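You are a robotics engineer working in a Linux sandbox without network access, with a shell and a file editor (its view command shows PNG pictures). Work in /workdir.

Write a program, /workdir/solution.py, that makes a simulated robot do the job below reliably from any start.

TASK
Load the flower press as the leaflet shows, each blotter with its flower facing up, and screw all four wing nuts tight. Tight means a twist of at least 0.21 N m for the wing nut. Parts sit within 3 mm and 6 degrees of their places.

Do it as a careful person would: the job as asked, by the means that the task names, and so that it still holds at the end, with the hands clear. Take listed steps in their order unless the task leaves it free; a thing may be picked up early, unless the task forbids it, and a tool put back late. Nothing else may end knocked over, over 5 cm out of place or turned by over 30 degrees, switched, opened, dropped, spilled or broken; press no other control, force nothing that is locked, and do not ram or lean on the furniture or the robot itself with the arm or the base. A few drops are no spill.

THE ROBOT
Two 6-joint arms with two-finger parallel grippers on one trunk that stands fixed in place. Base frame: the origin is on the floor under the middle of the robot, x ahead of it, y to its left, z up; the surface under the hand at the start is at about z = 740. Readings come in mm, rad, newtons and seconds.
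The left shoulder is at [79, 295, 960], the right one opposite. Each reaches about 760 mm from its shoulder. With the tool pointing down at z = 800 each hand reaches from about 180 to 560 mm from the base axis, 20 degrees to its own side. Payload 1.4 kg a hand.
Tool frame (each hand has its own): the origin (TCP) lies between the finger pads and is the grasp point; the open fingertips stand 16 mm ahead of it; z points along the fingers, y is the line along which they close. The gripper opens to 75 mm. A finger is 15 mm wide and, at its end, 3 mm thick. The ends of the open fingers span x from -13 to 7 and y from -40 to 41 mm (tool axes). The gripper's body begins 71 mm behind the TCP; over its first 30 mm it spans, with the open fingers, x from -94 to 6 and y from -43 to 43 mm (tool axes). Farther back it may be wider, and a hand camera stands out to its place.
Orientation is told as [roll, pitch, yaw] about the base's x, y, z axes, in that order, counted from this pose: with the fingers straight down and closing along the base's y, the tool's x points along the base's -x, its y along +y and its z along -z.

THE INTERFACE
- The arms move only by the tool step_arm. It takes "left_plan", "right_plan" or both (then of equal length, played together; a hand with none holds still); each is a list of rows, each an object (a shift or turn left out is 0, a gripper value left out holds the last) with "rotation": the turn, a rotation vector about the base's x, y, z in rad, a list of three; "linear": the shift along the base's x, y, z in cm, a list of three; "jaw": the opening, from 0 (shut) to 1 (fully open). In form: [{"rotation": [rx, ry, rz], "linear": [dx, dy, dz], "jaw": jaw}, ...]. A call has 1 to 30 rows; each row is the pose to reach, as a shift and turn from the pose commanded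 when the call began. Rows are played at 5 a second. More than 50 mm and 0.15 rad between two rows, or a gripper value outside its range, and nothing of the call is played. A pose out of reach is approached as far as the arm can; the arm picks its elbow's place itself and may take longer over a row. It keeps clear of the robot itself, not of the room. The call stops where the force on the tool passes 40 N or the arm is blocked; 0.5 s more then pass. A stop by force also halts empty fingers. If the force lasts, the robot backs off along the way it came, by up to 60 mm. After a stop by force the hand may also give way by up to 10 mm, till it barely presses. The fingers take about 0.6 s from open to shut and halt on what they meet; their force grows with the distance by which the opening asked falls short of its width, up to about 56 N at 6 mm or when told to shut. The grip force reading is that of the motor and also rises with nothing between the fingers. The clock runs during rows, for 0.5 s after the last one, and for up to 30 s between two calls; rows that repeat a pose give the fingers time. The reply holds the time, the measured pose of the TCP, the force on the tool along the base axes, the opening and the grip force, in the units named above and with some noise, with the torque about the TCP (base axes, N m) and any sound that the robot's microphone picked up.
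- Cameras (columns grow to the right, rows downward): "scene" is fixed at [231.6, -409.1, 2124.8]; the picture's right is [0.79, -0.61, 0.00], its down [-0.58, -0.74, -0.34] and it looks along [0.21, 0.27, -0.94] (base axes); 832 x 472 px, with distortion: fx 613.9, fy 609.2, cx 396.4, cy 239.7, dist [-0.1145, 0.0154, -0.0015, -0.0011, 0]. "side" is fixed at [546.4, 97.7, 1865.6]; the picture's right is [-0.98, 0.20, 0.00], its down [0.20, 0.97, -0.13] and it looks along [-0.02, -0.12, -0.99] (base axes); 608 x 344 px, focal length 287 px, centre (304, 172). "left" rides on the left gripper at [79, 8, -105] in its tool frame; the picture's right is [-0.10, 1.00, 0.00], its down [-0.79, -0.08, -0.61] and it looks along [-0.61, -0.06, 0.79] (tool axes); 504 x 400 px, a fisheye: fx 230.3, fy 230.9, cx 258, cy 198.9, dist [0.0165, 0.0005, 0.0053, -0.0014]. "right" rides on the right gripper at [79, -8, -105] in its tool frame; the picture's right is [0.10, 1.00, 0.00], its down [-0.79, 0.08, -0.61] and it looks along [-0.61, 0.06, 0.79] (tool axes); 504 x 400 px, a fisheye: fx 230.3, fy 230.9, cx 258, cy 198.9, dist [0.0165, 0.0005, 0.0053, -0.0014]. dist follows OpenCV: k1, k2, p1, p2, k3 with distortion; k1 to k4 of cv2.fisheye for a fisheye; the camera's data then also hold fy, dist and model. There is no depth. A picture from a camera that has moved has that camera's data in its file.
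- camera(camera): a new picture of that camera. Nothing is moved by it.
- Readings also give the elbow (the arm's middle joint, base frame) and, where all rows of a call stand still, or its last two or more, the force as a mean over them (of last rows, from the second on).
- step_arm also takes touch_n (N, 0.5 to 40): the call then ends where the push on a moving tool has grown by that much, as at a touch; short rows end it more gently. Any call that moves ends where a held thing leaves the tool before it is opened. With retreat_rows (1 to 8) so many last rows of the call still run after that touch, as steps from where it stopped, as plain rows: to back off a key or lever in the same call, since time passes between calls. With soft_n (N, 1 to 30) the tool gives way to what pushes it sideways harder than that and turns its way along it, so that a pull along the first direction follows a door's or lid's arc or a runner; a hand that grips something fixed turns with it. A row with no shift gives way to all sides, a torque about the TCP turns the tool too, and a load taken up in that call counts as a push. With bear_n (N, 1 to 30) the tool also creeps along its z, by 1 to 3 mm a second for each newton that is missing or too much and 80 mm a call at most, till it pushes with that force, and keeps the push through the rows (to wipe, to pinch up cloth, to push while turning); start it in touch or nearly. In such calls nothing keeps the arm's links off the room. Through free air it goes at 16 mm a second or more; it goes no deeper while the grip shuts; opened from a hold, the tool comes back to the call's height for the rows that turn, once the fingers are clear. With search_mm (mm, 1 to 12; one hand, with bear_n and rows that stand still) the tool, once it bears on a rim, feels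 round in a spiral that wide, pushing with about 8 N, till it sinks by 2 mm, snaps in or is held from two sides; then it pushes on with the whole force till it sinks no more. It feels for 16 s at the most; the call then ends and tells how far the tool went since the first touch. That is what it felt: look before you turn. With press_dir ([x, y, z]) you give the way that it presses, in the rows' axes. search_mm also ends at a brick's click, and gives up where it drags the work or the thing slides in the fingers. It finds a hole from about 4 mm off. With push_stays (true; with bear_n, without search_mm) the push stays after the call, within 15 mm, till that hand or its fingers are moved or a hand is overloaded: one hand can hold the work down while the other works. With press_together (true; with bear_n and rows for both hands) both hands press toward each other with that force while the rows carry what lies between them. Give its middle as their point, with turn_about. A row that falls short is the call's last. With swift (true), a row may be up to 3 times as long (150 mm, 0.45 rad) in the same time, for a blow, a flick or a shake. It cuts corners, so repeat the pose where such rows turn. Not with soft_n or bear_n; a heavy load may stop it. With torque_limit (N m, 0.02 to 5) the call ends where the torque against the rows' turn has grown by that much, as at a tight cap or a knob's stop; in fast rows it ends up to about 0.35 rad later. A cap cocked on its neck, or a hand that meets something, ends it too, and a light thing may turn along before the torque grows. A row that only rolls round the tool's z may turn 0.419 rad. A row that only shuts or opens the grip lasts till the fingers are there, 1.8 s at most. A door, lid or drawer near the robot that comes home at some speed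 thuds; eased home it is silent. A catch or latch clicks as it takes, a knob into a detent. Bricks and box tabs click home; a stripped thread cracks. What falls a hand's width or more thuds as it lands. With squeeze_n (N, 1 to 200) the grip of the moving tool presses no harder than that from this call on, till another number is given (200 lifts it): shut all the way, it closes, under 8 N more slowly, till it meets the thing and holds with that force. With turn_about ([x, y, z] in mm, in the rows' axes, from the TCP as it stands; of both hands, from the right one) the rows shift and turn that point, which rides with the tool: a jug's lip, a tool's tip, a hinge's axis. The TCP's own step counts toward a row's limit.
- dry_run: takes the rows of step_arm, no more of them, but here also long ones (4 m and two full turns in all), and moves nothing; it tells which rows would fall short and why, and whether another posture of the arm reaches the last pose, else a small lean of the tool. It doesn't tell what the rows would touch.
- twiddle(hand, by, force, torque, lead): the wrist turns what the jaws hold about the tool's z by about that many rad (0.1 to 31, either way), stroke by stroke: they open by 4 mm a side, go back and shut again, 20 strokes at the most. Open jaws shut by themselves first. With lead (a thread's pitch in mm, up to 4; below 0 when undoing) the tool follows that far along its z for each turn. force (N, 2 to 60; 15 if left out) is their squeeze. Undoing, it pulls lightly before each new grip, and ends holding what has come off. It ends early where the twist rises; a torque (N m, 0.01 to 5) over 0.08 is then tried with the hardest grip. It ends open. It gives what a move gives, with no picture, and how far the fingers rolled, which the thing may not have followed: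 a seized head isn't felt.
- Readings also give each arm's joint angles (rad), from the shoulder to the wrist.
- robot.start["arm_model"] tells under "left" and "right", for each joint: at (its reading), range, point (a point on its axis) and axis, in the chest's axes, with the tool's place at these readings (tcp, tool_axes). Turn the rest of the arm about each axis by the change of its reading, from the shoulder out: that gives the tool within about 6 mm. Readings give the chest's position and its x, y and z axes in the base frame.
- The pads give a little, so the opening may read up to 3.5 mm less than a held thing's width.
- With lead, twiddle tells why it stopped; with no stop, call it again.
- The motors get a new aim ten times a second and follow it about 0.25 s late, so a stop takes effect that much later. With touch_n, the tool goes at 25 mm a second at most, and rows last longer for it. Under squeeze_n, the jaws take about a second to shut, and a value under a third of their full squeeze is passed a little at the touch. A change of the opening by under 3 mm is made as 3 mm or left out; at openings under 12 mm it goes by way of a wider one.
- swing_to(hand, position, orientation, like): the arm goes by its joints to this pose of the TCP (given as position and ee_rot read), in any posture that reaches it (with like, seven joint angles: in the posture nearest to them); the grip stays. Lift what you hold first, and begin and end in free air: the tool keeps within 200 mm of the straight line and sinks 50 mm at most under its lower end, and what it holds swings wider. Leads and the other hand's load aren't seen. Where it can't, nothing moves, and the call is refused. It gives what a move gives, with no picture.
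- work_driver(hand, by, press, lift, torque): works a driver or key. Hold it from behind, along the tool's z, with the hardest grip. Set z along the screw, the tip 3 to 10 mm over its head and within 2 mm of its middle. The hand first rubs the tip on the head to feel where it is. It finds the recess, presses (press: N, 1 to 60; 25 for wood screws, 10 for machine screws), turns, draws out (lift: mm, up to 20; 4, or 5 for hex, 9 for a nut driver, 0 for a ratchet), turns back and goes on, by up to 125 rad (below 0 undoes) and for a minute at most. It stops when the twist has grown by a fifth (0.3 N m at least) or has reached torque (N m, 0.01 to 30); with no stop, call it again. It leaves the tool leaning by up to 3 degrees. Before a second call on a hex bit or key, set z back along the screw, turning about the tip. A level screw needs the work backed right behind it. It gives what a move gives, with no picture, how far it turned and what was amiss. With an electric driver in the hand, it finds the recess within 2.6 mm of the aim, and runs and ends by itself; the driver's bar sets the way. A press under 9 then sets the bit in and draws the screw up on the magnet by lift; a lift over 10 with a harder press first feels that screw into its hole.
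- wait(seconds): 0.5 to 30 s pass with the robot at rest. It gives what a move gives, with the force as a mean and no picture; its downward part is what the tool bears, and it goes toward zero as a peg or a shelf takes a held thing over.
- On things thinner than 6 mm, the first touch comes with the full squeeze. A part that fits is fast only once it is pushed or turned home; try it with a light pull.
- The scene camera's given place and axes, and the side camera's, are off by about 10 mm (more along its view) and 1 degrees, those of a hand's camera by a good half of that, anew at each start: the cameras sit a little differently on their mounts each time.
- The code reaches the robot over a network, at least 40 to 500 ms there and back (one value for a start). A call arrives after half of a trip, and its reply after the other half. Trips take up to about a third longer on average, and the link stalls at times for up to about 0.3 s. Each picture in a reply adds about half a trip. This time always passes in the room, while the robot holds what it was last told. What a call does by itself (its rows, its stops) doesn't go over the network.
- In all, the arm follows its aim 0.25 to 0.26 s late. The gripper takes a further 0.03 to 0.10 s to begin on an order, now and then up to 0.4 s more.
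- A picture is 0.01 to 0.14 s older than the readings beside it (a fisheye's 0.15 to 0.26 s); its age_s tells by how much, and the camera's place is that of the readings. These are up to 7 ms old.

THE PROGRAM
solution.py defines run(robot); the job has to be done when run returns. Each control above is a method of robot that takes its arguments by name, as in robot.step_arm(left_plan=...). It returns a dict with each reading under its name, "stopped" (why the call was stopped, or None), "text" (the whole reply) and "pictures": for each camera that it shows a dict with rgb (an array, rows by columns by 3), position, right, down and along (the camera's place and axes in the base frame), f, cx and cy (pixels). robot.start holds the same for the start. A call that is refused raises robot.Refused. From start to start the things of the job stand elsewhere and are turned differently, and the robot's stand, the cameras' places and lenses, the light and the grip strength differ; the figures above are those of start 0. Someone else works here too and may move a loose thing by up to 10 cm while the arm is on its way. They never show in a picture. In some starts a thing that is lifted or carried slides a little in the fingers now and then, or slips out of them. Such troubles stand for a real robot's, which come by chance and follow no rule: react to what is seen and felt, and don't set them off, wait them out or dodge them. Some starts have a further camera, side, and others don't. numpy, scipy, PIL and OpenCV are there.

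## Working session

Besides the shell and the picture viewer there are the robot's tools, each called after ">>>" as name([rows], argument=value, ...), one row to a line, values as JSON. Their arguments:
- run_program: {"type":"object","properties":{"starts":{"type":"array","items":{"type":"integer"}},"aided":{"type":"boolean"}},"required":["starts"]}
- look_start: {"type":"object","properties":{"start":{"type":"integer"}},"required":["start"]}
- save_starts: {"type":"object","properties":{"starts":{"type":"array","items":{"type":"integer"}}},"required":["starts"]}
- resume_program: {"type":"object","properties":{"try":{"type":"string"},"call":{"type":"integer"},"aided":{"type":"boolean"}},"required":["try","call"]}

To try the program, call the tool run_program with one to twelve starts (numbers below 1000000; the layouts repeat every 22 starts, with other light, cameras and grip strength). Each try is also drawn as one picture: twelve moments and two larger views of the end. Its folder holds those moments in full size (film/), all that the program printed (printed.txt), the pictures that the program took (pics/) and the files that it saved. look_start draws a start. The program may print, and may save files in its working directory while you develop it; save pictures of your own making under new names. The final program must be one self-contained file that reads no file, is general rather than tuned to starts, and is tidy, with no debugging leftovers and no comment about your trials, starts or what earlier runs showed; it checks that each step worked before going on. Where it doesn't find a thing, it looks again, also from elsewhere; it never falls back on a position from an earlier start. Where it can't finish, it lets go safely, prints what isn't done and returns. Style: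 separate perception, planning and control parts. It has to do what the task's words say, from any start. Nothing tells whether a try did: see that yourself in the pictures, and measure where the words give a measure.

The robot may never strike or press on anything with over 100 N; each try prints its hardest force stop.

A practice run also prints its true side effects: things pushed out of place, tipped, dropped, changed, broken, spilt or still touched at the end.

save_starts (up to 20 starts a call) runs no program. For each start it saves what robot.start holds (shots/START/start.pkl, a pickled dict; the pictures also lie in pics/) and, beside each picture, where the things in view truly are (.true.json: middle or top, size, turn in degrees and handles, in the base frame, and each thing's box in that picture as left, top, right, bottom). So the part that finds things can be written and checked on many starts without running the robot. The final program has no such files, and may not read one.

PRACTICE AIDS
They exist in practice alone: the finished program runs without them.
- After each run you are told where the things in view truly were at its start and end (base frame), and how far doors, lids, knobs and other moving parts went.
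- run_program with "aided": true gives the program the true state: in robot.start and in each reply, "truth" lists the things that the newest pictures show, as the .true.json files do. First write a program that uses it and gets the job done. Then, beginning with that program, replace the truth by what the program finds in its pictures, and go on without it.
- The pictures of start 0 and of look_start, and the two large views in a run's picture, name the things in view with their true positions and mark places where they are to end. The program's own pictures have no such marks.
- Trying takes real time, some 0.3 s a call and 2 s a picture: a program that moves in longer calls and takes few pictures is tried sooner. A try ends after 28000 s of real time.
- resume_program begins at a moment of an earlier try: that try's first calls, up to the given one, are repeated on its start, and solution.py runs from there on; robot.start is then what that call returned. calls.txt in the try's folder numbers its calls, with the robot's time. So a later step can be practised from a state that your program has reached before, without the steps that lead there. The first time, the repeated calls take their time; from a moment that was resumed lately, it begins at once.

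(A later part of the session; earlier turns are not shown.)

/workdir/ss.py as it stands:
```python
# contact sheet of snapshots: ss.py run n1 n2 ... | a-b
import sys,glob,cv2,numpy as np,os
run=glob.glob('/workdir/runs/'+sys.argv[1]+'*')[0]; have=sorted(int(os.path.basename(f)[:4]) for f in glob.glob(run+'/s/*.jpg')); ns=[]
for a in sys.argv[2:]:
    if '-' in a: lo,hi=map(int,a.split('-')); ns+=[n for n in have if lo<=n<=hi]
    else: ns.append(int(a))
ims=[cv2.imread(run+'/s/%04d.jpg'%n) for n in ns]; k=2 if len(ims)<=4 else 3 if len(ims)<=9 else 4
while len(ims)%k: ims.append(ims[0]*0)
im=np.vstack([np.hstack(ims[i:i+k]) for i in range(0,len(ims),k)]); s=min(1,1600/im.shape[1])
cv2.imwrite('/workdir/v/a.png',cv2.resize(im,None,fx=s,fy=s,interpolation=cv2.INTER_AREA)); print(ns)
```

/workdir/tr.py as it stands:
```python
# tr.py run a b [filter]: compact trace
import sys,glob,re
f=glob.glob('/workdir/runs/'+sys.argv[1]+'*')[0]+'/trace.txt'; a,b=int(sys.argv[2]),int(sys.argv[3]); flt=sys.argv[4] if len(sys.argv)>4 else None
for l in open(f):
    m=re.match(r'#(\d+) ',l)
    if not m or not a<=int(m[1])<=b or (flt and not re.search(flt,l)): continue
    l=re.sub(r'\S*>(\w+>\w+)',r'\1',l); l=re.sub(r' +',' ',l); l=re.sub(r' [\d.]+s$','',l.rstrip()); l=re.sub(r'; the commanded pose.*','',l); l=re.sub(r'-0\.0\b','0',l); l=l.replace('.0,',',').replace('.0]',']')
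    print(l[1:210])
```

>>> run_program(starts=[44,45,46,47,48,49,53,54,55,57,58,61], aided=true)

```text
start 44: the program ran to its end; ended at 1936 s after 959 calls; force stops 0; side effects: none; picture: runs/028_start44/film.png
truly, at the start (base frame, mm): press base middle [537.0, 3.0, 774.0], turned -89.0 degrees; felt pad middle [538.0, 443.0, 756.0], turned -90.0 degrees; pink flower blotter middle [538.0, -331.0, 755.0], turned -90.0 degrees; felt pad middle [538.0, 377.0, 756.0], turned -90.0 degrees; yellow flower blotter middle [538.0, -265.0, 755.0], turned -90.0 degrees; press board middle [538.0, 179.0, 759.0], turned -90.0 degrees; felt pad middle [538.0, 311.0, 756.0], turned -90.0 degrees; blue flower blotter middle [538.0, -463.0, 755.0], turned -90.0 degrees; felt pad middle [538.0, 245.0, 756.0], turned -90.0 degrees; purple flower blotter middle [538.0, -397.0, 755.0], turned -90.0 degrees; press board middle [538.0, -199.0, 759.0], turned -90.0 degrees; brass washer middle [518.0, 124.0, 754.0], turned -90.0 degrees; brass washer middle [558.0, 124.0, 754.0], turned -90.0 degrees; brass washer middle [518.0, -144.0, 754.0], turned -90.0 degrees; brass washer middle [558.0, -144.0, 754.0], turned -90.0 degrees; wing nut middle [478.0, 124.0, 753.0], turned -90.0 degrees
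truly, at the end (base frame, mm): press base middle [329.0, 5.0, 774.0], turned -89.0 degrees; felt pad middle [329.0, -38.0, 775.0], turned -89.0 degrees; pink flower blotter middle [329.0, 48.0, 770.0], turned -89.0 degrees; felt pad middle [328.0, 49.0, 775.0], turned -89.0 degrees; yellow flower blotter middle [328.0, 49.0, 780.0], turned -89.0 degrees; press board middle [329.0, 48.0, 788.0], turned -89.0 degrees; felt pad middle [330.0, -40.0, 765.0], turned -89.0 degrees; blue flower blotter middle [330.0, -38.0, 770.0], turned -89.0 degrees; felt pad middle [329.0, 48.0, 765.0], turned -89.0 degrees; purple flower blotter middle [330.0, -39.0, 780.0], turned -89.0 degrees; press board middle [330.0, -39.0, 788.0], turned -89.0 degrees; brass washer middle [386.0, 49.0, 794.0], turned -114.0 degrees; brass washer middle [271.0, 48.0, 795.0], turned 158.0 degrees; brass washer middle [388.0, -38.0, 795.0], turned -92.0 degrees; brass washer middle [271.0, -40.0, 795.0], turned 0.0 degrees; wing nut middle [387.0, 50.0, 803.0], turned 148.0 degrees
While trying to put the right board on: the board isn't where it should be.
While trying to put the right board on: the board isn't where it should be.
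While trying to put the right board on: the board isn't where it should be.
While trying to put the right board on: the board isn't where it should be.
While trying to put the right board on: the board isn't where it should be.
While trying to run the far left nut down: the nut isn't to be seen on its stud.
While trying to run the far left nut down: the nut isn't to be seen on its stud.
While trying to put the near right nut on: the right hand stopped in row 1 (right hand): the held thing left the tool.
While trying to put the near right nut on: the nut isn't where it should be.
While trying to put the near right nut on: the right hand stopped in row 1 (right hand): the held thing left the tool.
While trying to put the near right nut on: the nut isn't where it should be.
While trying to put the near right nut on: the right hand stopped in row 1 (right hand): the held thing left the tool.
While trying to put the near right nut on: the nut isn't where it should be.
Not done: put the near right nut on.
calls 959 clock 1935 real 4089

start 45: the program ran to its end; ended at 2306 s after 1199 calls; force stops 0; side effects: none; picture: runs/028_start45/film.png
truly, at the start (base frame, mm): press base middle [545.0, -73.0, 774.0], turned -90.0 degrees; felt pad middle [488.0, 393.0, 756.0], turned -90.0 degrees; pink flower blotter middle [493.0, -382.0, 755.0], turned -90.0 degrees; felt pad middle [488.0, 327.0, 756.0], turned -90.0 degrees; yellow flower blotter middle [492.0, -316.0, 755.0], turned -90.0 degrees; press board middle [488.0, 129.0, 759.0], turned -90.0 degrees; felt pad middle [488.0, 261.0, 756.0], turned -90.0 degrees; blue flower blotter middle [494.0, -514.0, 755.0], turned -90.0 degrees; felt pad middle [488.0, 195.0, 756.0], turned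 -90.0 degrees; purple flower blotter middle [493.0, -448.0, 755.0], turned -90.0 degrees; press board middle [492.0, -250.0, 759.0], turned -90.0 degrees; brass washer middle [468.0, 74.0, 754.0], turned -90.0 degrees; brass washer middle [508.0, 74.0, 754.0], turned -90.0 degrees; brass washer middle [472.0, -195.0, 754.0], turned -90.0 degrees; brass washer middle [512.0, -195.0, 754.0], turned -90.0 degrees; wing nut middle [428.0, 74.0, 753.0], turned -90.0 degrees
truly, at the end (base frame, mm): press base middle [513.0, -62.0, 774.0], turned -88.0 degrees; felt pad middle [516.0, -106.0, 775.0], turned -88.0 degrees; pink flower blotter middle [512.0, -19.0, 770.0], turned -88.0 degrees; felt pad middle [512.0, -17.0, 775.0], turned -88.0 degrees; yellow flower blotter middle [513.0, -16.0, 780.0], turned -88.0 degrees; press board middle [511.0, -16.0, 788.0], turned -88.0 degrees; felt pad middle [516.0, -106.0, 765.0], turned -88.0 degrees; blue flower blotter middle [514.0, -105.0, 770.0], turned -88.0 degrees; felt pad middle [512.0, -19.0, 765.0], turned -88.0 degrees; purple flower blotter middle [514.0, -105.0, 780.0], turned -88.0 degrees; press board middle [515.0, -107.0, 788.0], turned -88.0 degrees; brass washer middle [453.0, -19.0, 794.0], turned -86.0 degrees; brass washer middle [573.0, -103.0, 795.0], turned -88.0 degrees; brass washer middle [457.0, -108.0, 795.0], turned -89.0 degrees; wing nut middle [569.0, -15.0, 803.0], turned -100.0 degrees; wing nut middle [454.0, -20.0, 803.0], turned -136.0 degrees
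While trying to put the left felt on: the felt isn't where it should be.
While trying to tighten the far left nut: the pads don't lie on the nut's hub.
While trying to tighten the near right nut: the nut isn't to be seen on its stud.
While trying to tighten the near right nut: the nut isn't to be seen on its stud.
While trying to tighten the near right nut: the nut isn't to be seen on its stud.
The press is loaded and all four wing nuts are tight.
calls 1199 clock 2305 real 5871

start 46: the program ran to its end; ended at 2952 s after 1618 calls; force stops 0; side effects: none; picture: runs/028_start46/film.png
truly, at the start (base frame, mm): press base middle [537.0, -55.0, 774.0], turned -93.0 degrees; felt pad middle [538.0, 393.0, 756.0], turned -90.0 degrees; pink flower blotter middle [543.0, -381.0, 755.0], turned -84.0 degrees; felt pad middle [538.0, 327.0, 756.0], turned -90.0 degrees; yellow flower blotter middle [536.0, -316.0, 755.0], turned -84.0 degrees; press board middle [538.0, 129.0, 759.0], turned -90.0 degrees; felt pad middle [538.0, 261.0, 756.0], turned -90.0 degrees; blue flower blotter middle [558.0, -513.0, 755.0], turned -84.0 degrees; felt pad middle [538.0, 195.0, 756.0], turned -90.0 degrees; purple flower blotter middle [551.0, -447.0, 755.0], turned -84.0 degrees; press board middle [528.0, -250.0, 759.0], turned -84.0 degrees; brass washer middle [518.0, 74.0, 754.0], turned -90.0 degrees; brass washer middle [558.0, 74.0, 754.0], turned -90.0 degrees; brass washer middle [502.0, -198.0, 754.0], turned -84.0 degrees; brass washer middle [542.0, -193.0, 754.0], turned -84.0 degrees; wing nut middle [478.0, 74.0, 753.0], turned -90.0 degrees
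truly, at the end (base frame, mm): press base middle [497.0, -50.0, 774.0], turned -90.0 degrees; felt pad middle [496.0, -95.0, 775.0], turned -90.0 degrees; pink flower blotter middle [498.0, -7.0, 770.0], turned -90.0 degrees; felt pad middle [497.0, -6.0, 775.0], turned -90.0 degrees; yellow flower blotter middle [497.0, -6.0, 780.0], turned -90.0 degrees; press board middle [497.0, -5.0, 788.0], turned -90.0 degrees; felt pad middle [497.0, -94.0, 765.0], turned -90.0 degrees; blue flower blotter middle [497.0, -94.0, 770.0], turned -90.0 degrees; felt pad middle [496.0, -6.0, 765.0], turned -90.0 degrees; purple flower blotter middle [497.0, -94.0, 780.0], turned -90.0 degrees; press board middle [497.0, -95.0, 788.0], turned -90.0 degrees; brass washer middle [555.0, -6.0, 795.0], turned -93.0 degrees; brass washer middle [439.0, -6.0, 795.0], turned -179.0 degrees; brass washer middle [555.0, -95.0, 795.0], turned -85.0 degrees; brass washer middle [439.0, -94.0, 795.0], turned -85.0 degrees; wing nut middle [555.0, -6.0, 803.0], turned -130.0 degrees
While trying to put the far right nut on: the fingers didn't get hold of the nut.
While trying to put the far right nut on: the nut doesn't come to lie so that it can be put on.
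While trying to put the far right nut on: the right hand stopped in row 8 (right hand): the held thing left the tool.
While trying to put the near right nut on: the nut isn't where it should be.
While trying to put the near right nut on: the nut isn't where it should be.
While trying to put the near right nut on: the left hand stopped in row 1 (left hand): the held thing left the tool.
While trying to put the near right nut on: the nut isn't where it should be.
The press is loaded and all four wing nuts are tight.
calls 1618 clock 2952 real 6403

start 47: the program ran to its end; ended at 2141 s after 1245 calls; force stops 0; side effects: none; picture: runs/028_start47/film.png
truly, at the start (base frame, mm): press base middle [542.0, 46.0, 774.0], turned -88.0 degrees; felt pad middle [488.0, 493.0, 756.0], turned -90.0 degrees; pink flower blotter middle [513.0, -282.0, 755.0], turned -95.0 degrees; felt pad middle [488.0, 427.0, 756.0], turned -90.0 degrees; yellow flower blotter middle [519.0, -216.0, 755.0], turned -95.0 degrees; press board middle [579.0, 234.0, 754.0], turned 92.0 degrees; felt pad middle [488.0, 361.0, 756.0], turned -90.0 degrees; blue flower blotter middle [500.0, -413.0, 755.0], turned -95.0 degrees; felt pad middle [488.0, 295.0, 756.0], turned -90.0 degrees; purple flower blotter middle [506.0, -348.0, 755.0], turned -95.0 degrees; press board middle [525.0, -150.0, 759.0], turned -95.0 degrees; brass washer middle [468.0, 174.0, 754.0], turned -90.0 degrees; brass washer middle [508.0, 174.0, 754.0], turned -90.0 degrees; brass washer middle [510.0, -94.0, 754.0], turned -95.0 degrees; brass washer middle [550.0, -98.0, 754.0], turned -95.0 degrees; wing nut middle [428.0, 174.0, 753.0], turned -90.0 degrees
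truly, at the end (base frame, mm): press base middle [511.0, 35.0, 774.0], turned -91.0 degrees; felt pad middle [510.0, -8.0, 775.0], turned -91.0 degrees; pink flower blotter middle [512.0, 79.0, 770.0], turned -91.0 degrees; felt pad middle [512.0, 79.0, 775.0], turned -91.0 degrees; yellow flower blotter middle [512.0, 79.0, 780.0], turned -91.0 degrees; press board middle [509.0, -10.0, 788.0], turned 89.0 degrees; felt pad middle [510.0, -8.0, 765.0], turned -91.0 degrees; blue flower blotter middle [510.0, -9.0, 770.0], turned -91.0 degrees; felt pad middle [512.0, 79.0, 765.0], turned -91.0 degrees; purple flower blotter middle [509.0, -8.0, 780.0], turned -91.0 degrees; press board middle [512.0, 81.0, 788.0], turned -91.0 degrees; brass washer middle [453.0, 81.0, 795.0], turned -93.0 degrees; brass washer middle [568.0, -10.0, 795.0], turned -95.0 degrees; brass washer middle [452.0, -8.0, 795.0], turned -7.0 degrees; wing nut middle [569.0, 78.0, 803.0], turned -136.0 degrees; wing nut middle [568.0, -10.0, 803.0], turned -134.0 degrees
While trying to put the near right nut on: the right hand stopped in row 7 (right hand): the held thing left the tool.
The press is loaded and all four wing nuts are tight.
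calls 1245 clock 2141 real 5596

start 48: the program ran to its end; ended at 1673 s after 917 calls; force stops 0; side effects: none; picture: runs/028_start48/film.png
truly, at the start (base frame, mm): press base middle [537.0, -7.0, 774.0], turned -82.0 degrees; felt pad middle [488.0, 444.0, 756.0], turned -90.0 degrees; pink flower blotter middle [488.0, -331.0, 755.0], turned -90.0 degrees; felt pad middle [488.0, 378.0, 756.0], turned -90.0 degrees; yellow flower blotter middle [488.0, -265.0, 755.0], turned -90.0 degrees; press board middle [488.0, 180.0, 759.0], turned -90.0 degrees; felt pad middle [488.0, 312.0, 756.0], turned -90.0 degrees; blue flower blotter middle [488.0, -463.0, 755.0], turned -90.0 degrees; felt pad middle [488.0, 246.0, 756.0], turned -90.0 degrees; purple flower blotter middle [488.0, -397.0, 755.0], turned -90.0 degrees; press board middle [488.0, -199.0, 759.0], turned -90.0 degrees; brass washer middle [468.0, 125.0, 754.0], turned -90.0 degrees; brass washer middle [508.0, 125.0, 754.0], turned -90.0 degrees; brass washer middle [468.0, -144.0, 754.0], turned -90.0 degrees; brass washer middle [508.0, -144.0, 754.0], turned -90.0 degrees; wing nut middle [540.0, 113.0, 751.0], turned 127.0 degrees
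truly, at the end (base frame, mm): press base middle [333.0, 3.0, 774.0], turned -91.0 degrees; felt pad middle [333.0, -41.0, 775.0], turned -91.0 degrees; pink flower blotter middle [335.0, 47.0, 770.0], turned -91.0 degrees; felt pad middle [334.0, 47.0, 775.0], turned -91.0 degrees; yellow flower blotter middle [335.0, 47.0, 780.0], turned -91.0 degrees; press board middle [333.0, 47.0, 788.0], turned -90.0 degrees; felt pad middle [333.0, -41.0, 765.0], turned -91.0 degrees; blue flower blotter middle [333.0, -40.0, 770.0], turned -91.0 degrees; felt pad middle [335.0, 47.0, 765.0], turned -91.0 degrees; purple flower blotter middle [333.0, -40.0, 780.0], turned -91.0 degrees; press board middle [333.0, -41.0, 788.0], turned -91.0 degrees; brass washer middle [391.0, 46.0, 795.0], turned -62.0 degrees; brass washer middle [276.0, 47.0, 795.0], turned -91.0 degrees; brass washer middle [391.0, -42.0, 795.0], turned -87.0 degrees; brass washer middle [274.0, -40.0, 795.0], turned -67.0 degrees; wing nut middle [391.0, -42.0, 803.0], turned 148.0 degrees
While trying to run the far left nut down: the nut isn't to be seen on its stud.
While trying to run the far left nut down: the nut isn't to be seen on its stud.
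While trying to put the near right nut on: the left hand stopped in row 1 (left hand): the held thing left the tool.
While trying to put the near right nut on: the nut isn't where it should be.
While trying to put the near right nut on: the left hand stopped in row 1 (left hand): the held thing left the tool.
While trying to put the near right nut on: the left hand stopped in row 5 (left hand): the held thing left the tool.
While trying to put the near right nut on: the nut has turned in the fingers.
While trying to put the near right nut on: the nut isn't where it was seen.
Not done: put the near right nut on.
calls 917 clock 1672 real 3112

start 49: the program ran to its end; ended at 2383 s after 1173 calls; force stops 0; side effects: none; picture: runs/028_start49/film.png
truly, at the start (base frame, mm): press base middle [551.0, 44.0, 774.0], turned -91.0 degrees; felt pad middle [538.0, 493.0, 756.0], turned -90.0 degrees; pink flower blotter middle [550.0, -276.0, 755.0], turned -85.0 degrees; felt pad middle [538.0, 427.0, 756.0], turned -90.0 degrees; yellow flower blotter middle [544.0, -211.0, 755.0], turned -85.0 degrees; press board middle [538.0, 229.0, 759.0], turned -90.0 degrees; felt pad middle [538.0, 361.0, 756.0], turned -90.0 degrees; blue flower blotter middle [560.0, -408.0, 755.0], turned -85.0 degrees; felt pad middle [538.0, 295.0, 756.0], turned -90.0 degrees; purple flower blotter middle [555.0, -342.0, 755.0], turned -85.0 degrees; press board middle [539.0, -145.0, 759.0], turned -85.0 degrees; brass washer middle [518.0, 174.0, 754.0], turned -90.0 degrees; brass washer middle [558.0, 174.0, 754.0], turned -90.0 degrees; brass washer middle [514.0, -92.0, 754.0], turned -85.0 degrees; brass washer middle [554.0, -88.0, 754.0], turned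 -85.0 degrees; wing nut middle [478.0, 174.0, 753.0], turned -90.0 degrees
truly, at the end (base frame, mm): press base middle [527.0, 84.0, 774.0], turned -91.0 degrees; felt pad middle [526.0, 40.0, 775.0], turned -92.0 degrees; pink flower blotter middle [528.0, 128.0, 770.0], turned -91.0 degrees; felt pad middle [528.0, 128.0, 775.0], turned -91.0 degrees; yellow flower blotter middle [529.0, 128.0, 780.0], turned -91.0 degrees; press board middle [528.0, 129.0, 788.0], turned -91.0 degrees; felt pad middle [526.0, 40.0, 765.0], turned -91.0 degrees; blue flower blotter middle [527.0, 41.0, 770.0], turned -91.0 degrees; felt pad middle [528.0, 128.0, 765.0], turned -91.0 degrees; purple flower blotter middle [526.0, 40.0, 780.0], turned -91.0 degrees; press board middle [526.0, 39.0, 788.0], turned -91.0 degrees; brass washer middle [586.0, 128.0, 795.0], turned -94.0 degrees; brass washer middle [468.0, 41.0, 795.0], turned -90.0 degrees; brass washer middle [470.0, 130.0, 795.0], turned -87.0 degrees; wing nut middle [586.0, 127.0, 803.0], turned -135.0 degrees; wing nut middle [468.0, 42.0, 803.0], turned -136.0 degrees
The press is loaded and all four wing nuts are tight.
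calls 1173 clock 2383 real 6255

start 53: the program ran to its end; ended at 1060 s after 449 calls; force stops 0; side effects: none; picture: runs/028_start53/film.png
truly, at the start (base frame, mm): press base middle [537.0, -66.0, 774.0], turned -88.0 degrees; felt pad middle [538.0, 393.0, 756.0], turned -90.0 degrees; pink flower blotter middle [546.0, -380.0, 755.0], turned -88.0 degrees; felt pad middle [538.0, 327.0, 756.0], turned -90.0 degrees; yellow flower blotter middle [544.0, -314.0, 755.0], turned -88.0 degrees; press board middle [538.0, 129.0, 759.0], turned -90.0 degrees; felt pad middle [538.0, 261.0, 756.0], turned -90.0 degrees; blue flower blotter middle [550.0, -512.0, 755.0], turned -88.0 degrees; felt pad middle [538.0, 195.0, 756.0], turned -90.0 degrees; purple flower blotter middle [548.0, -446.0, 755.0], turned -88.0 degrees; press board middle [543.0, -248.0, 759.0], turned -88.0 degrees; brass washer middle [518.0, 74.0, 754.0], turned -90.0 degrees; brass washer middle [558.0, 74.0, 754.0], turned -90.0 degrees; brass washer middle [521.0, -194.0, 754.0], turned -88.0 degrees; brass washer middle [561.0, -193.0, 754.0], turned -88.0 degrees; wing nut middle [478.0, 74.0, 753.0], turned -90.0 degrees
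truly, at the end (base frame, mm): press base middle [329.0, -3.0, 774.0], turned -92.0 degrees; felt pad middle [328.0, -47.0, 775.0], turned -92.0 degrees; pink flower blotter middle [331.0, 41.0, 770.0], turned -92.0 degrees; felt pad middle [331.0, 40.0, 775.0], turned -92.0 degrees; yellow flower blotter middle [331.0, 40.0, 780.0], turned -92.0 degrees; press board middle [331.0, 41.0, 788.0], turned -92.0 degrees; felt pad middle [327.0, -46.0, 765.0], turned -92.0 degrees; blue flower blotter middle [328.0, -46.0, 770.0], turned -92.0 degrees; felt pad middle [331.0, 41.0, 765.0], turned -92.0 degrees; purple flower blotter middle [328.0, -47.0, 780.0], turned -92.0 degrees; press board middle [330.0, 41.0, 800.0], turned -92.0 degrees; brass washer middle [518.0, 74.0, 754.0], turned -90.0 degrees; brass washer middle [558.0, 74.0, 754.0], turned -90.0 degrees; brass washer middle [521.0, -194.0, 754.0], turned -88.0 degrees; brass washer middle [561.0, -193.0, 754.0], turned -88.0 degrees; wing nut middle [478.0, 74.0, 753.0], turned -90.0 degrees
While trying to put the left board on: the board isn't where it should be.
While trying to put the left board on: the board isn't where it should be.
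While trying to put the left board on: the board isn't where it should be.
While trying to put the left board on: the board isn't where it should be.
While trying to put the left board on: the board isn't where it should be.
While trying to put the left board on: the board isn't where it should be.
Not done: put the left board on.
calls 449 clock 1059 real 1428

start 54: the program ran to its end; ended at 2608 s after 1375 calls; force stops 0; side effects: none; picture: runs/028_start54/film.png
truly, at the start (base frame, mm): press base middle [550.0, 90.0, 774.0], turned -90.0 degrees; felt pad middle [538.0, 543.0, 756.0], turned -90.0 degrees; pink flower blotter middle [540.0, -222.0, 755.0], turned -88.0 degrees; felt pad middle [538.0, 477.0, 756.0], turned -90.0 degrees; yellow flower blotter middle [538.0, -156.0, 755.0], turned -88.0 degrees; press board middle [538.0, 279.0, 759.0], turned -90.0 degrees; felt pad middle [538.0, 411.0, 756.0], turned -90.0 degrees; blue flower blotter middle [545.0, -353.0, 755.0], turned -88.0 degrees; felt pad middle [538.0, 345.0, 756.0], turned -90.0 degrees; purple flower blotter middle [543.0, -288.0, 755.0], turned -88.0 degrees; press board middle [536.0, -90.0, 759.0], turned -88.0 degrees; brass washer middle [518.0, 224.0, 754.0], turned -90.0 degrees; brass washer middle [558.0, 224.0, 754.0], turned -90.0 degrees; brass washer middle [514.0, -35.0, 754.0], turned -88.0 degrees; brass washer middle [554.0, -34.0, 754.0], turned -88.0 degrees; wing nut middle [478.0, 224.0, 753.0], turned -90.0 degrees
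truly, at the end (base frame, mm): press base middle [526.0, 92.0, 774.0], turned -89.0 degrees; felt pad middle [526.0, 49.0, 775.0], turned -90.0 degrees; pink flower blotter middle [525.0, 136.0, 770.0], turned -90.0 degrees; felt pad middle [525.0, 136.0, 775.0], turned -90.0 degrees; yellow flower blotter middle [526.0, 136.0, 780.0], turned -89.0 degrees; press board middle [526.0, 47.0, 788.0], turned -89.0 degrees; felt pad middle [527.0, 48.0, 765.0], turned -89.0 degrees; blue flower blotter middle [526.0, 48.0, 770.0], turned -89.0 degrees; felt pad middle [525.0, 136.0, 765.0], turned -90.0 degrees; purple flower blotter middle [525.0, 49.0, 780.0], turned -89.0 degrees; press board middle [525.0, 138.0, 788.0], turned -90.0 degrees; brass washer middle [468.0, 47.0, 795.0], turned -93.0 degrees; brass washer middle [467.0, 136.0, 795.0], turned 16.0 degrees; wing nut middle [468.0, 136.0, 803.0], turned -132.0 degrees; wing nut middle [468.0, 48.0, 803.0], turned -134.0 degrees; wing nut middle [584.0, 137.0, 803.0], turned 167.0 degrees
While trying to put the near right nut on: the left hand stopped in row 9 (left hand): the held thing left the tool.
While trying to put the near right nut on: the left hand stopped in row 3 (left hand): the held thing left the tool.
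While trying to put the near right nut on: the left hand stopped in row 6 (left hand): the held thing left the tool.
While trying to put the near right nut on: the fingers didn't get hold of the nut.
While trying to tighten the near right nut: the nut isn't to be seen on its stud.
The press is loaded and all four wing nuts are tight.
calls 1375 clock 2608 real 6065

start 55: the program ran to its end; ended at 1266 s after 664 calls; force stops 0; side effects: none; picture: runs/028_start55/film.png
truly, at the start (base frame, mm): press base middle [476.0, 141.0, 774.0], turned -91.0 degrees; felt pad middle [438.0, 593.0, 756.0], turned -90.0 degrees; pink flower blotter middle [438.0, -181.0, 755.0], turned -90.0 degrees; felt pad middle [438.0, 527.0, 756.0], turned -90.0 degrees; yellow flower blotter middle [438.0, -116.0, 755.0], turned -90.0 degrees; press board middle [438.0, 329.0, 759.0], turned -90.0 degrees; felt pad middle [438.0, 461.0, 756.0], turned -90.0 degrees; blue flower blotter middle [438.0, -314.0, 755.0], turned -90.0 degrees; felt pad middle [438.0, 395.0, 756.0], turned -90.0 degrees; purple flower blotter middle [438.0, -247.0, 755.0], turned -90.0 degrees; press board middle [438.0, -50.0, 759.0], turned -90.0 degrees; brass washer middle [418.0, 274.0, 754.0], turned -90.0 degrees; brass washer middle [458.0, 274.0, 754.0], turned -90.0 degrees; brass washer middle [418.0, 5.0, 754.0], turned -90.0 degrees; brass washer middle [458.0, 5.0, 754.0], turned -90.0 degrees; wing nut middle [340.0, 324.0, 746.0], turned -85.0 degrees
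truly, at the end (base frame, mm): press base middle [327.0, 127.0, 774.0], turned -89.0 degrees; felt pad middle [328.0, 82.0, 775.0], turned -88.0 degrees; pink flower blotter middle [326.0, 172.0, 770.0], turned -88.0 degrees; felt pad middle [327.0, 170.0, 775.0], turned -89.0 degrees; yellow flower blotter middle [326.0, 172.0, 780.0], turned -89.0 degrees; press board middle [326.0, 171.0, 788.0], turned -89.0 degrees; felt pad middle [329.0, 83.0, 765.0], turned -88.0 degrees; blue flower blotter middle [329.0, 83.0, 770.0], turned -88.0 degrees; felt pad middle [327.0, 171.0, 765.0], turned -89.0 degrees; purple flower blotter middle [328.0, 82.0, 780.0], turned -88.0 degrees; press board middle [329.0, 82.0, 787.0], turned -89.0 degrees; brass washer middle [383.0, 172.0, 795.0], turned -89.0 degrees; brass washer middle [267.0, 169.0, 795.0], turned -89.0 degrees; brass washer middle [385.0, 84.0, 794.0], turned -89.0 degrees; brass washer middle [270.0, 81.0, 794.0], turned -89.0 degrees; wing nut middle [340.0, 324.0, 746.0], turned -85.0 degrees
While trying to put the right blue on: the blue has turned in the fingers.
While trying to run the far left nut down: the nut isn't to be seen on its stud.
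While trying to run the far left nut down: the nut isn't to be seen on its stud.
While trying to run the far left nut down: the nut isn't to be seen on its stud.
While trying to run the far left nut down: the nut isn't to be seen on its stud.
While trying to run the far left nut down: the nut isn't to be seen on its stud.
While trying to run the far left nut down: the nut isn't to be seen on its stud.
Not done: run the far left nut down.
calls 664 clock 1265 real 1936

start 57: the program ran to its end; ended at 2831 s after 1342 calls; force stops 0; side effects: none; picture: runs/028_start57/film.png
truly, at the start (base frame, mm): press base middle [556.0, 80.0, 774.0], turned -90.0 degrees; felt pad middle [538.0, 543.0, 756.0], turned -90.0 degrees; pink flower blotter middle [538.0, -232.0, 755.0], turned -90.0 degrees; felt pad middle [538.0, 477.0, 756.0], turned -90.0 degrees; yellow flower blotter middle [538.0, -166.0, 755.0], turned -90.0 degrees; press board middle [538.0, 279.0, 759.0], turned -90.0 degrees; felt pad middle [538.0, 411.0, 756.0], turned -90.0 degrees; blue flower blotter middle [538.0, -363.0, 755.0], turned -90.0 degrees; felt pad middle [538.0, 345.0, 756.0], turned -90.0 degrees; purple flower blotter middle [538.0, -298.0, 755.0], turned -90.0 degrees; press board middle [541.0, -54.0, 759.0], turned -83.0 degrees; brass washer middle [518.0, 224.0, 754.0], turned -90.0 degrees; brass washer middle [558.0, 224.0, 754.0], turned -90.0 degrees; wing nut middle [478.0, 224.0, 753.0], turned -90.0 degrees; wing nut middle [598.0, 224.0, 753.0], turned -90.0 degrees; wing nut middle [435.0, -23.0, 746.0], turned 68.0 degrees
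truly, at the end (base frame, mm): press base middle [506.0, 71.0, 774.0], turned -91.0 degrees; felt pad middle [504.0, 27.0, 775.0], turned -91.0 degrees; pink flower blotter middle [506.0, 114.0, 770.0], turned -91.0 degrees; felt pad middle [507.0, 114.0, 775.0], turned -92.0 degrees; yellow flower blotter middle [508.0, 115.0, 780.0], turned -92.0 degrees; press board middle [505.0, 26.0, 788.0], turned -91.0 degrees; felt pad middle [504.0, 28.0, 765.0], turned -92.0 degrees; blue flower blotter middle [505.0, 28.0, 770.0], turned -92.0 degrees; felt pad middle [507.0, 114.0, 765.0], turned -91.0 degrees; purple flower blotter middle [505.0, 27.0, 780.0], turned -91.0 degrees; press board middle [507.0, 116.0, 788.0], turned -91.0 degrees; brass washer middle [565.0, 114.0, 795.0], turned -92.0 degrees; brass washer middle [449.0, 117.0, 795.0], turned -91.0 degrees; brass washer middle [447.0, 27.0, 795.0], turned -39.0 degrees; wing nut middle [565.0, 114.0, 803.0], turned -137.0 degrees; wing nut middle [449.0, 116.0, 803.0], turned 132.0 degrees
While trying to put the near right nut on: the right hand stopped in row 10 (right hand): the held thing left the tool.
The press is loaded and all four wing nuts are tight.
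calls 1342 clock 2830 real 6871

start 58: the program ran to its end; ended at 2220 s after 1167 calls; force stops 0; side effects: none; picture: runs/028_start58/film.png
truly, at the start (base frame, mm): press base middle [517.0, -59.0, 774.0], turned -98.0 degrees; felt pad middle [538.0, 393.0, 756.0], turned -90.0 degrees; pink flower blotter middle [519.0, -381.0, 755.0], turned -88.0 degrees; felt pad middle [538.0, 327.0, 756.0], turned -90.0 degrees; yellow flower blotter middle [517.0, -315.0, 755.0], turned -88.0 degrees; press board middle [538.0, 129.0, 759.0], turned -90.0 degrees; felt pad middle [538.0, 261.0, 756.0], turned -90.0 degrees; blue flower blotter middle [522.0, -513.0, 755.0], turned -88.0 degrees; felt pad middle [538.0, 195.0, 756.0], turned -90.0 degrees; purple flower blotter middle [520.0, -447.0, 755.0], turned -88.0 degrees; press board middle [468.0, -259.0, 758.0], turned -96.0 degrees; brass washer middle [518.0, 74.0, 754.0], turned -90.0 degrees; brass washer middle [558.0, 74.0, 754.0], turned -90.0 degrees; brass washer middle [493.0, -194.0, 754.0], turned -88.0 degrees; brass washer middle [533.0, -193.0, 754.0], turned -88.0 degrees; wing nut middle [478.0, 74.0, 753.0], turned -90.0 degrees
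truly, at the end (base frame, mm): press base middle [491.0, -55.0, 774.0], turned -94.0 degrees; felt pad middle [487.0, -99.0, 775.0], turned -94.0 degrees; pink flower blotter middle [494.0, -11.0, 770.0], turned -94.0 degrees; felt pad middle [494.0, -11.0, 775.0], turned -94.0 degrees; yellow flower blotter middle [494.0, -11.0, 780.0], turned -94.0 degrees; press board middle [495.0, -10.0, 788.0], turned -94.0 degrees; felt pad middle [487.0, -99.0, 765.0], turned -94.0 degrees; blue flower blotter middle [488.0, -98.0, 770.0], turned -95.0 degrees; felt pad middle [493.0, -11.0, 765.0], turned -94.0 degrees; purple flower blotter middle [486.0, -98.0, 780.0], turned -94.0 degrees; press board middle [487.0, -100.0, 788.0], turned -95.0 degrees; brass washer middle [436.0, -6.0, 795.0], turned -168.0 degrees; brass washer middle [545.0, -104.0, 795.0], turned -90.0 degrees; brass washer middle [430.0, -95.0, 795.0], turned -106.0 degrees; wing nut middle [552.0, -15.0, 803.0], turned -137.0 degrees; wing nut middle [429.0, -94.0, 803.0], turned 146.0 degrees
While trying to run the far left nut down: the nut isn't to be seen on its stud.
The press is loaded and all four wing nuts are tight.
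calls 1167 clock 2219 real 5820

start 61: the program ran to its end; ended at 372 s after 240 calls; force stops 0; side effects: none; picture: runs/028_start61/film.png
truly, at the start (base frame, mm): press base middle [449.0, 139.0, 774.0], turned -93.0 degrees; felt pad middle [438.0, 593.0, 756.0], turned -90.0 degrees; pink flower blotter middle [408.0, -179.0, 755.0], turned -90.0 degrees; felt pad middle [438.0, 527.0, 756.0], turned -90.0 degrees; yellow flower blotter middle [408.0, -113.0, 755.0], turned -90.0 degrees; press board middle [438.0, 329.0, 759.0], turned -90.0 degrees; felt pad middle [438.0, 461.0, 756.0], turned -90.0 degrees; blue flower blotter middle [408.0, -311.0, 755.0], turned -90.0 degrees; felt pad middle [438.0, 395.0, 756.0], turned -90.0 degrees; purple flower blotter middle [408.0, -245.0, 755.0], turned -90.0 degrees; press board middle [408.0, -47.0, 759.0], turned -90.0 degrees; brass washer middle [418.0, 274.0, 754.0], turned -90.0 degrees; brass washer middle [458.0, 274.0, 754.0], turned -90.0 degrees; brass washer middle [387.0, 8.0, 754.0], turned -90.0 degrees; brass washer middle [427.0, 8.0, 754.0], turned -90.0 degrees; wing nut middle [378.0, 274.0, 753.0], turned -90.0 degrees
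truly, at the end (base frame, mm): press base middle [326.0, 159.0, 774.0], turned -89.0 degrees; felt pad middle [438.0, 594.0, 756.0], turned -90.0 degrees; pink flower blotter middle [231.0, 101.0, 762.0], turned -118.0 degrees; felt pad middle [438.0, 528.0, 756.0], turned -90.0 degrees; yellow flower blotter middle [408.0, -113.0, 755.0], turned -90.0 degrees; press board middle [438.0, 330.0, 759.0], turned -90.0 degrees; felt pad middle [328.0, 115.0, 765.0], turned -89.0 degrees; blue flower blotter middle [408.0, -311.0, 755.0], turned -90.0 degrees; felt pad middle [325.0, 203.0, 765.0], turned -89.0 degrees; purple flower blotter middle [408.0, -245.0, 755.0], turned -90.0 degrees; press board middle [408.0, -47.0, 759.0], turned -90.0 degrees; brass washer middle [418.0, 275.0, 754.0], turned -90.0 degrees; brass washer middle [458.0, 275.0, 754.0], turned -90.0 degrees; brass washer middle [387.0, 8.0, 754.0], turned -90.0 degrees; brass washer middle [427.0, 8.0, 754.0], turned -90.0 degrees; wing nut middle [378.0, 275.0, 753.0], turned -90.0 degrees
While trying to put the left pink on: the pink doesn't find its studs.
While trying to put the left pink on: the pink isn't where it should be.
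While trying to put the left pink on: the pink isn't where it should be.
While trying to put the left pink on: the pink isn't where it should be.
While trying to put the left pink on: the pink isn't where it should be.
While trying to put the left pink on: the pink isn't where it should be.
Not done: put the left pink on.
calls 240 clock 372 real 535
```

```bash
cd /workdir
python tr.py 028_start61 100 240 'look|PICK|PUT|SETB|STEP|!!' | cut -c1-190
```

```text
100 look l thread>gaps | bas0.67 fel0.59 nut0.44 | held [-0.4,0.1,10.7] rel [-0.8,-42.9,104.4] lean0 true [0.2,-43,102] tilt0 inn0.6/0.2 A76
102 look l thread>gaps | bas0.61 fel0.58 | held [-0.3,0.1,10.8] rel [-0.9,-44.3,81.1] lean0 true [0.2,-44,79] tilt0 inn0.9/0.1 A75
104 look l thread>gaps | bas0.59 fel0.58 nut0.45 | held [-0.3,0.1,10.8] rel [-0.1,-44.9,72.6] lean0 true [1.2,-45,71] tilt0 inn0.5/0.1 A74
106 look l thread>gaps | bas0.57 fel0.58 | held [-0.3,0.1,10.9] rel [-0.1,-44.9,74.3] lean0 true [1.2,-45,73] tilt0 inn0.5/0.1 A75
108 look l thread>gaps | bas0.54 fel0.59 nut0.46 | held [-0.7,0,10.1] rel [0,-44.2,61.8] lean5 true [0.2,-44,60] tilt5 inn0.2/0.0 A70F
110 look l _let_slide>gaps | bas0.54 fel0.50 nut0.43 was0.41 | held [-0.8,0,10.3] rel [0.7,-44,31] lean1 true [1.2,-44,30] tilt1 inn0.7/0.0 A67FWWW
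113 look l thread>_let_slide | bas0.55 inn0.6/0.1 A71
113 STEP put the left pink on t=178 real=243 cpu=21
113 PICK pink [417,-178,755] lean0 R pitch0.66 along-14 depth5.5 slack13 width46.0 padx0.0 head0.01
116 look r _load>pick | was0.18 nut0.36 inn3.0/0.4 A74wN
118 look r _load>pick | inn0.4/0.2 A76b
121 look r _load>pick | inn0.4/0.0 A79
124 look r _load>pick | pin0.62 | held [-10.2,0,21.6] inn0.3/0.0 A74Pb
126 look r thread>gaps | tra0.45 bas0.52 pin0.64 fel0.44 was0.27 nut0.07 was0.23 nut0.42 | held [-10.4,0,21.7] rel [-1.2,42.9,97.1] lean1 true [-0.2,43,95] tilt1 inn2.5/0.5 A56Pn
128 look r thread>gaps | tra0.45 bas0.56 pin0.66 fel0.40 was0.21 nut0.36 was0.15 nut0.45 | held [-10.6,0.1,21.8] rel [-1,42.7,75.6] lean1 true [-0.2,43,74] tilt1 inn0.5/0.1 A55N
130 look r thread>gaps | tra0.46 bas0.56 pin0.64 fel0.37 was0.08 nut0.33 was0.17 nut0.47 | held [-10.7,0.1,21.8] rel [0.1,44.7,76.1] lean0 true [0.8,45,74] tilt0 inn0.1/0.1 A56Pn
132 look r thread>gaps | tra0.46 bas0.56 pin0.65 fel0.39 was0.08 nut0.31 was0.14 nut0.48 | held [-10.7,0.1,21.8] rel [0.2,44.7,76.1] lean0 true [0.8,45,74] tilt0 inn0.0/0.0 A56N
134 look r thread>gaps | tra0.45 bas0.58 pin0.64 fel0.44 was0.25 nut0.32 was0.18 nut0.46 | held [-10.8,0.1,21.8] rel [0.8,47.6,79] lean1 true [0.8,48,77] tilt0 inn0.2/0.1 A57Pn
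136 look r thread>gaps | tra0.45 bas0.58 pin0.68 fel0.50 was0.29 nut0.32 was0.13 nut0.44 | held [-10.8,0.1,21.8] rel [-2,47,86.2] lean0 true [-2.2,47,84] tilt1 inn0.3/0.0 A58N
138 look r thread>gaps | tra0.45 bas0.58 pin0.64 fel0.44 boa0.50 was0.21 nut0.30 was0.16 nut0.48 | held [-10.8,0.1,21.8] rel [-1.8,46.8,78.7] lean0 true [-2.2,47,77] tilt0 inn0.5/0.1 A57Pn
140 look r thread>gaps | tra0.47 bas0.57 pin0.65 fel0.42 was0.24 nut0.40 was0.17 nut0.47 | held [-10.9,0.1,21.8] rel [-0.9,46,80.5] lean0 true [-1.2,46,79] tilt0 inn0.9/0.0 A57PN
142 look r thread>gaps | tra0.47 bas0.58 pin0.64 fel0.41 was0.26 nut0.36 was0.21 nut0.46 | held [-10.9,0.1,21.9] rel [-0.8,44.1,77.3] lean0 true [-1.2,44,76] tilt0 inn0.3/0.0 A58PN
144 look r thread>gaps | tra0.45 bas0.58 pin0.65 fel0.42 was0.09 nut0.43 was0.16 nut0.42 | held [-10.9,0.1,21.9] rel [0,46.1,77.3] lean1 true [-0.2,46,76] tilt1 inn0.2/0.0 A57PN
146 look r thread>gaps | tra0.46 bas0.51 pin0.62 fel0.34 boa0.36 was0.03 nut0.38 was0.19 nut0.47 | held [-10.9,0.1,21.9] rel [1.7,45.2,75.9] lean0 true [2.8,45,74] tilt1 inn1.7/0.1 A49a56A49
148 look r thread>gaps | tra0.47 bas0.59 pin0.65 fel0.48 was0.36 nut0.23 was0.34 nut0.43 | held [-10.9,0.1,21.9] rel [0.1,46,89.9] lean0 true [-0.2,46,88] tilt0 inn0.6/0.1 A59Pn
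150 look r thread>gaps | tra0.49 bas0.58 pin0.65 fel0.41 was0.30 nut0.45 was0.25 nut0.47 | held [-10.9,0.1,21.9] rel [-1.2,42.4,83] lean1 true [-1.3,42,81] tilt1 inn0.2/0.0 A58PN
152 look r thread>gaps | tra0.46 bas0.59 pin0.64 fel0.46 was0.27 nut0.40 was0.18 nut0.45 | held [-10.9,0.1,21.9] rel [0.1,45.9,89.3] lean0 true [-0.2,46,88] tilt0 inn0.2/0.0 A59PN
154 look r thread>gaps | tra0.47 bas0.56 pin0.66 fel0.38 nut0.46 was0.10 nut0.41 was0.21 nut0.45 | held [-10.9,0.1,21.9] rel [-0.3,44.9,76.5] lean0 true [-0.2,45,75] tilt0 inn0.2/0.0 A56N
156 look r thread>gaps | tra0.47 bas0.57 pin0.63 fel0.41 was0.21 nut0.40 was0.24 nut0.47 | held [-11,0.1,21.9] rel [0,45.7,77.4] lean0 true [-0.2,46,76] tilt0 inn0.1/0.0 A57PN
158 look r thread>gaps | tra0.48 bas0.58 pin0.66 was0.32 nut0.38 was0.19 nut0.42 | held [-11,0.1,21.9] rel [0.5,47.4,92] lean0 true [0.8,47,90] tilt0 inn0.1/0.0 A59N
160 look r thread>gaps | tra0.49 bas0.60 pin0.65 was0.33 nut0.36 was0.26 nut0.46 | held [-11,0.1,21.9] rel [0.7,47.5,91.1] lean0 true [0.8,47,89] tilt0 inn0.3/0.0 A60N
162 look r thread>gaps | tra0.49 bas0.58 pin0.63 fel0.44 was0.27 nut0.40 was0.22 nut0.45 | held [-11,0.2,21.9] rel [0,45.9,87.5] lean0 true [-0.2,46,86] tilt0 inn0.2/0.0 A58PN
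164 look r thread>gaps | tra0.47 bas0.57 pin0.64 fel0.40 was0.03 was0.21 nut0.44 | held [-11,0.2,21.9] rel [-0.5,44.4,74.4] lean0 true [-1.2,44,73] tilt1 inn0.3/0.0 A56P
166 look r thread>gaps | tra0.47 bas0.57 pin0.65 fel0.46 was0.07 nut0.43 was0.20 nut0.46 | held [-11,0.1,22] rel [0.7,49.7,77] lean0 true [0.9,50,75] tilt0 inn0.3/0.0 A57PN
168 look r thread>gaps | tra0.49 bas0.58 pin0.63 fel0.48 was0.28 nut0.40 was0.13 nut0.47 | held [-11,0.2,22] rel [-0.3,47.8,85.5] lean1 true [-0.2,48,84] tilt1 inn0.2/0.0 A59PN
170 look r thread>gaps | tra0.47 bas0.58 pin0.66 fel0.50 was0.22 nut0.36 was0.22 nut0.44 | held [-11,0.2,21.9] rel [0.2,48.3,84.3] lean0 true [-0.2,48,83] tilt1 inn0.5/0.1 A58N
172 look r thread>gaps | tra0.48 bas0.58 pin0.66 fel0.50 was0.24 nut0.39 was0.19 nut0.46 | held [-11,0.2,21.9] rel [-0.6,47.1,84.9] lean0 true [-1.2,47,83] tilt0 inn0.1/0.1 A58N
174 look r thread>gaps | tra0.48 bas0.58 pin0.64 fel0.44 was0.28 nut0.39 was0.24 nut0.42 | held [-11,0.2,21.9] rel [-1.6,47,84.4] lean0 true [-2.2,47,83] tilt0 inn0.7/0.1 A58PN
176 look r thread>gaps | tra0.48 bas0.59 pin0.65 fel0.47 was0.27 nut0.40 was0.16 nut0.47 | held [-11,0.2,21.9] rel [-1.3,47,84.5] lean0 true [-1.2,47,83] tilt0 inn0.3/0.0 A58N
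178 look r thread>gaps | tra0.47 bas0.58 pin0.64 fel0.50 was0.23 nut0.38 was0.12 nut0.43 | held [-11,0.2,21.9] rel [-1,47.6,86.1] lean0 true [-1.2,47,84] tilt0 inn0.1/0.0 A57PN
180 look r thread>gaps | tra0.46 bas0.59 pin0.66 was0.35 nut0.36 was0.19 nut0.46 | held [-11,0.2,21.9] rel [-0.3,49.5,90.7] lean0 true [-0.1,49,89] tilt0 inn0.3/0.0 A60N
180 SETBACK the pink doesn't find its studs _load>thread
185 look r _set_down>put_down | tra0.00 tra0.00 bas0.00 pin0.00 fel0.00 yel0.00 boa0.00 nut0.00 was0.00 was0.00 nut0.00 | held [-11,0.2,21.9] inn0.0/0.0 a0a0a0bp
187 PUT pink [240.7,107.9,815.8] lean1 roll1 pitch0.64 yaw-0.09 low812.7 tips808.1
189 PICK pink [241,108,742] lean0 L pitch0.00 along-28 depth2.0 slack13 width46.0 padx0.0 head-0.09
194 look l _load>pick | tra0.43 bas0.44 pin0.02 inn0.9/1.2 A46a46A46pp
195 look l _load>pick | tra0.42 bas0.43 fel0.49 pin0.01 inn0.2/0.1 A46a46A46pp
195 SETBACK the pink isn't where it should be _load>pick
199 mv l 9 [233.8,112.7,926.1] w75.0 F [-1,1,0] T-0.01 travel>move
200 look l find>look_at +pink[239,103,765] | tra0.36 bas0.52 fel0.46 nut0.07 inn0.7/0.1 A62P
200 PICK pink [239,103,765] lean12 L pitch-0.12 along-14 depth5.5 slack13 width46.0 padx0.0 head-0.51
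202 look l _load>pick | tra0.42 bas0.60 pin0.42 was0.49 inn3.1/2.7 A60pp
204 look l _load>pick | tra0.43 bas0.56 fel0.46 pin0.20 boa0.43 was0.44 was0.17 was0.40 nut0.31 inn0.6/0.5 A49a49A49pp
205 look l _load>pick | tra0.45 bas0.56 fel0.45 pin0.20 boa0.43 was0.46 was0.15 was0.36 nut0.33 inn0.2/0.3 A49a49A49pp
205 SETBACK the pink isn't where it should be _load>pick
209 mv l 5 [234,108.8,927.8] w75.0 F [-2,0,-1] T0.01 travel>move
210 look l find>look_at +pink[239,103,765] | tra0.38 bas0.54 fel0.49 nut0.06 inn0.6/0.1 A63P
210 PICK pink [239,103,765] lean13 L pitch-0.36 along-42 depth5.5 slack13 width46.0 padx0.0 head-0.51
212 look l _load>pick | tra0.33 bas0.60 pin0.41 was0.00 inn2.4/1.3 A59pp
214 look l _load>pick | tra0.31 bas0.59 fel0.47 pin0.21 was0.28 inn0.5/0.7 A53pp
215 look l _load>pick | tra0.31 bas0.59 fel0.47 pin0.21 was0.31 inn0.3/0.3 A52pp
215 SETBACK the pink isn't where it should be _load>pick
219 mv l 9 [230.8,108.5,927.6] w75.0 F [-0,-1,0] T0.00 travel>move
220 look l find>look_at +pink[239,103,766] | tra0.39 bas0.54 nut0.11 inn1.3/0.1 A63P
220 PICK pink [239,103,766] lean14 L pitch-0.18 along-14 depth5.5 slack13 width46.0 padx0.0 head-0.50
222 look l _load>pick | tra0.41 bas0.61 pin0.49 inn3.1/2.2 A61pp
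224 look l _load>pick | tra0.36 bas0.56 fel0.49 pin0.27 was0.48 was0.19 was0.16 nut0.00 inn0.5/0.4 A49a49A49pp
225 look l _load>pick | tra0.36 bas0.57 pin0.27 was0.47 was0.17 was0.20 nut0.00 inn0.2/0.2 A49a49A49pp
225 SETBACK the pink isn't where it should be _load>pick
229 mv l 5 [231.4,108.7,925.9] w75.0 F [-0,1,-1] T0.01 travel>move
230 look l find>look_at +pink[239,102,765] | tra0.38 bas0.53 nut0.13 inn0.3/0.0 A63P
230 PICK pink [239,102,765] lean13 L pitch-0.36 along-42 depth5.5 slack13 width46.0 padx0.0 head-0.51
232 look l _load>pick | tra0.37 bas0.63 pin0.40 was0.00 inn2.5/1.5 A59pp
234 look l _load>pick | tra0.46 bas0.59 fel0.49 pin0.23 was0.32 inn0.8/0.8 A53pp
235 look l _load>pick | tra0.47 bas0.60 pin0.24 was0.33 inn0.3/0.3 A54pp
235 SETBACK the pink isn't where it should be _load>pick
```

```bash
cd /workdir; python tr.py 028_start61 125 150 'mv|desc' | cut -c1-170;  python tr.py 028_start61 180 190 'mv|desc' | cut -c1-170; python ss.py 028_start61 132 136 185 194
```

```text
125 mv r 24 [306.6,199.2,849.9] w45.4 F [1,1,0] T-0.02 travel>move
127 mv r 6 [306.2,199.3,828.3] w45.4 F [1,2,-0] T0.01 thread>descend
127 desc r from 16 miss [-1.3,-1.4,-5.7,-0.5,0.5,0] used [-0.5,-0.1,-0.9] lag [0.9,1,4.4]
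129 mv r 10 [307.1,201.2,828.4] w45.4 F [-1,1,0] T0.00 thread>descend
129 desc r from 3 miss [0,0.6,2.9,0.4,-0.2,0] used [0.9,1,4.4] lag [0.9,0.4,1.6]
131 mv r 8 [307.1,201.2,828.4] w45.4 F [1,1,0] T0.00 thread>descend
131 desc r from 15 miss [0.1,0.6,15,0.4,-0.2,0.1] used [0.9,0.7,2.7] lag [0.7,0.2,-12.2]
133 mv r 22 [307.4,204,831.1] w45.4 F [-1,-3,1] T-0.01 thread>stir
135 mv r 11 [305,203.4,838.6] w45.4 F [1,2,-0] T-0.01 thread>descend
135 desc r from 6 miss [-1.7,3.1,13.3,-0.3,0.1,0] used [0.8,0.4,2.7] lag [2.5,-2.6,-10.6]
137 mv r 6 [305.8,202.7,831.2] w45.4 F [-1,-1,0] T-0.01 thread>descend
137 desc r from 13 miss [-1.6,2.4,5.6,-0.2,0,0.1] used [1.8,-1.4,-5.3] lag [3,-3.5,-11.1]
139 mv r 10 [307.5,201.5,832.7] w45.4 F [-0,-2,-1] T0.03 thread>descend
139 desc r from 6 miss [-1.7,2.2,7.3,0.2,0,0.1] used [2.5,-2.6,-7] lag [2.7,-4.1,-14.2]
141 mv r 4 [307.8,199.8,829.6] w45.4 F [-1,-0,-1] T-0.01 thread>descend
141 desc r from 7 miss [-0.6,0.1,4.4,0.1,0,0.1] used [2.6,-3.5,-7] lag [3.2,-3.7,-11.3]
143 mv r 7 [308.1,201.7,829.4] w45.4 F [1,0,0] T-0.02 thread>descend
143 desc r from 16 miss [-0.3,1.9,16.1,0.5,-0.1,0] used [3,-3.6,-7] lag [3.4,-5.5,-23]
145 mv r 22 [308.6,201.8,827.7] w45.4 F [0,1,-0] T0.02 thread>stir
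147 mv r 11 [306.3,202.5,841.9] w45.4 F [1,0,1] T-0.01 thread>descend
147 desc r from 3 miss [0.3,2,17.1,0.2,0,0] used [3.2,-4.7,-7] lag [4,-7.1,-24]
149 mv r 4 [305.1,199.2,835.5] w45.4 F [1,2,0] T0.02 thread>descend
149 desc r from 17 miss [-1.2,-1,10.2,-0.5,0.3,0] used [3.7,-6.1,-7] lag [4.8,-5.1,-17.5]
181 mv r 5 [307.1,204.3,867.6] w45.4 F [-0,-2,-0] T0.02 _set_down>shift
182 mv r 30 [306.8,204.8,869.1] w45.4 F [0,-2,1] T0.03 travel>move
183 mv r 18 [216.8,111.1,827.9] w45.4 F [0,2,1] T0.06 travel>move
184 mv r 17 [217.3,105.7,827.6] w45.4 F [-0,-3,0] T-0.06 travel>move
186 mv r 9 [216.7,106.1,827.8] w45.4 F [1,1,-1] T-0.01 put_down>descend
186 desc r from 52 miss [-68.1,459.4,51.9,-1,-5.6,24.6] used [3.9,-8,-7] lag [63.7,-466,-65.9]
187 mv r 8 [216.7,106.1,827.8] w45.4 F [1,2,0] T0.00 put_down>descend
187 desc r from 66 miss [-68.1,459.4,65.9,-1,-5.6,24.6] used [8,-8,-7] lag [67.6,-465.8,-80.1]
188 mv r 2 [216.9,105.8,829] w59.4 F [0,1,-0] T-0.02 put_down>set_opening
189 mv r 8 [216.5,105.2,876.8] w59.4 F [-0,0,-1] T0.01 put_down>shift
190 mv r 30 [207.3,186.8,896.5] w59.4 F [-1,-4,-0] T0.01 travel>move
[132, 136, 185, 194]
```

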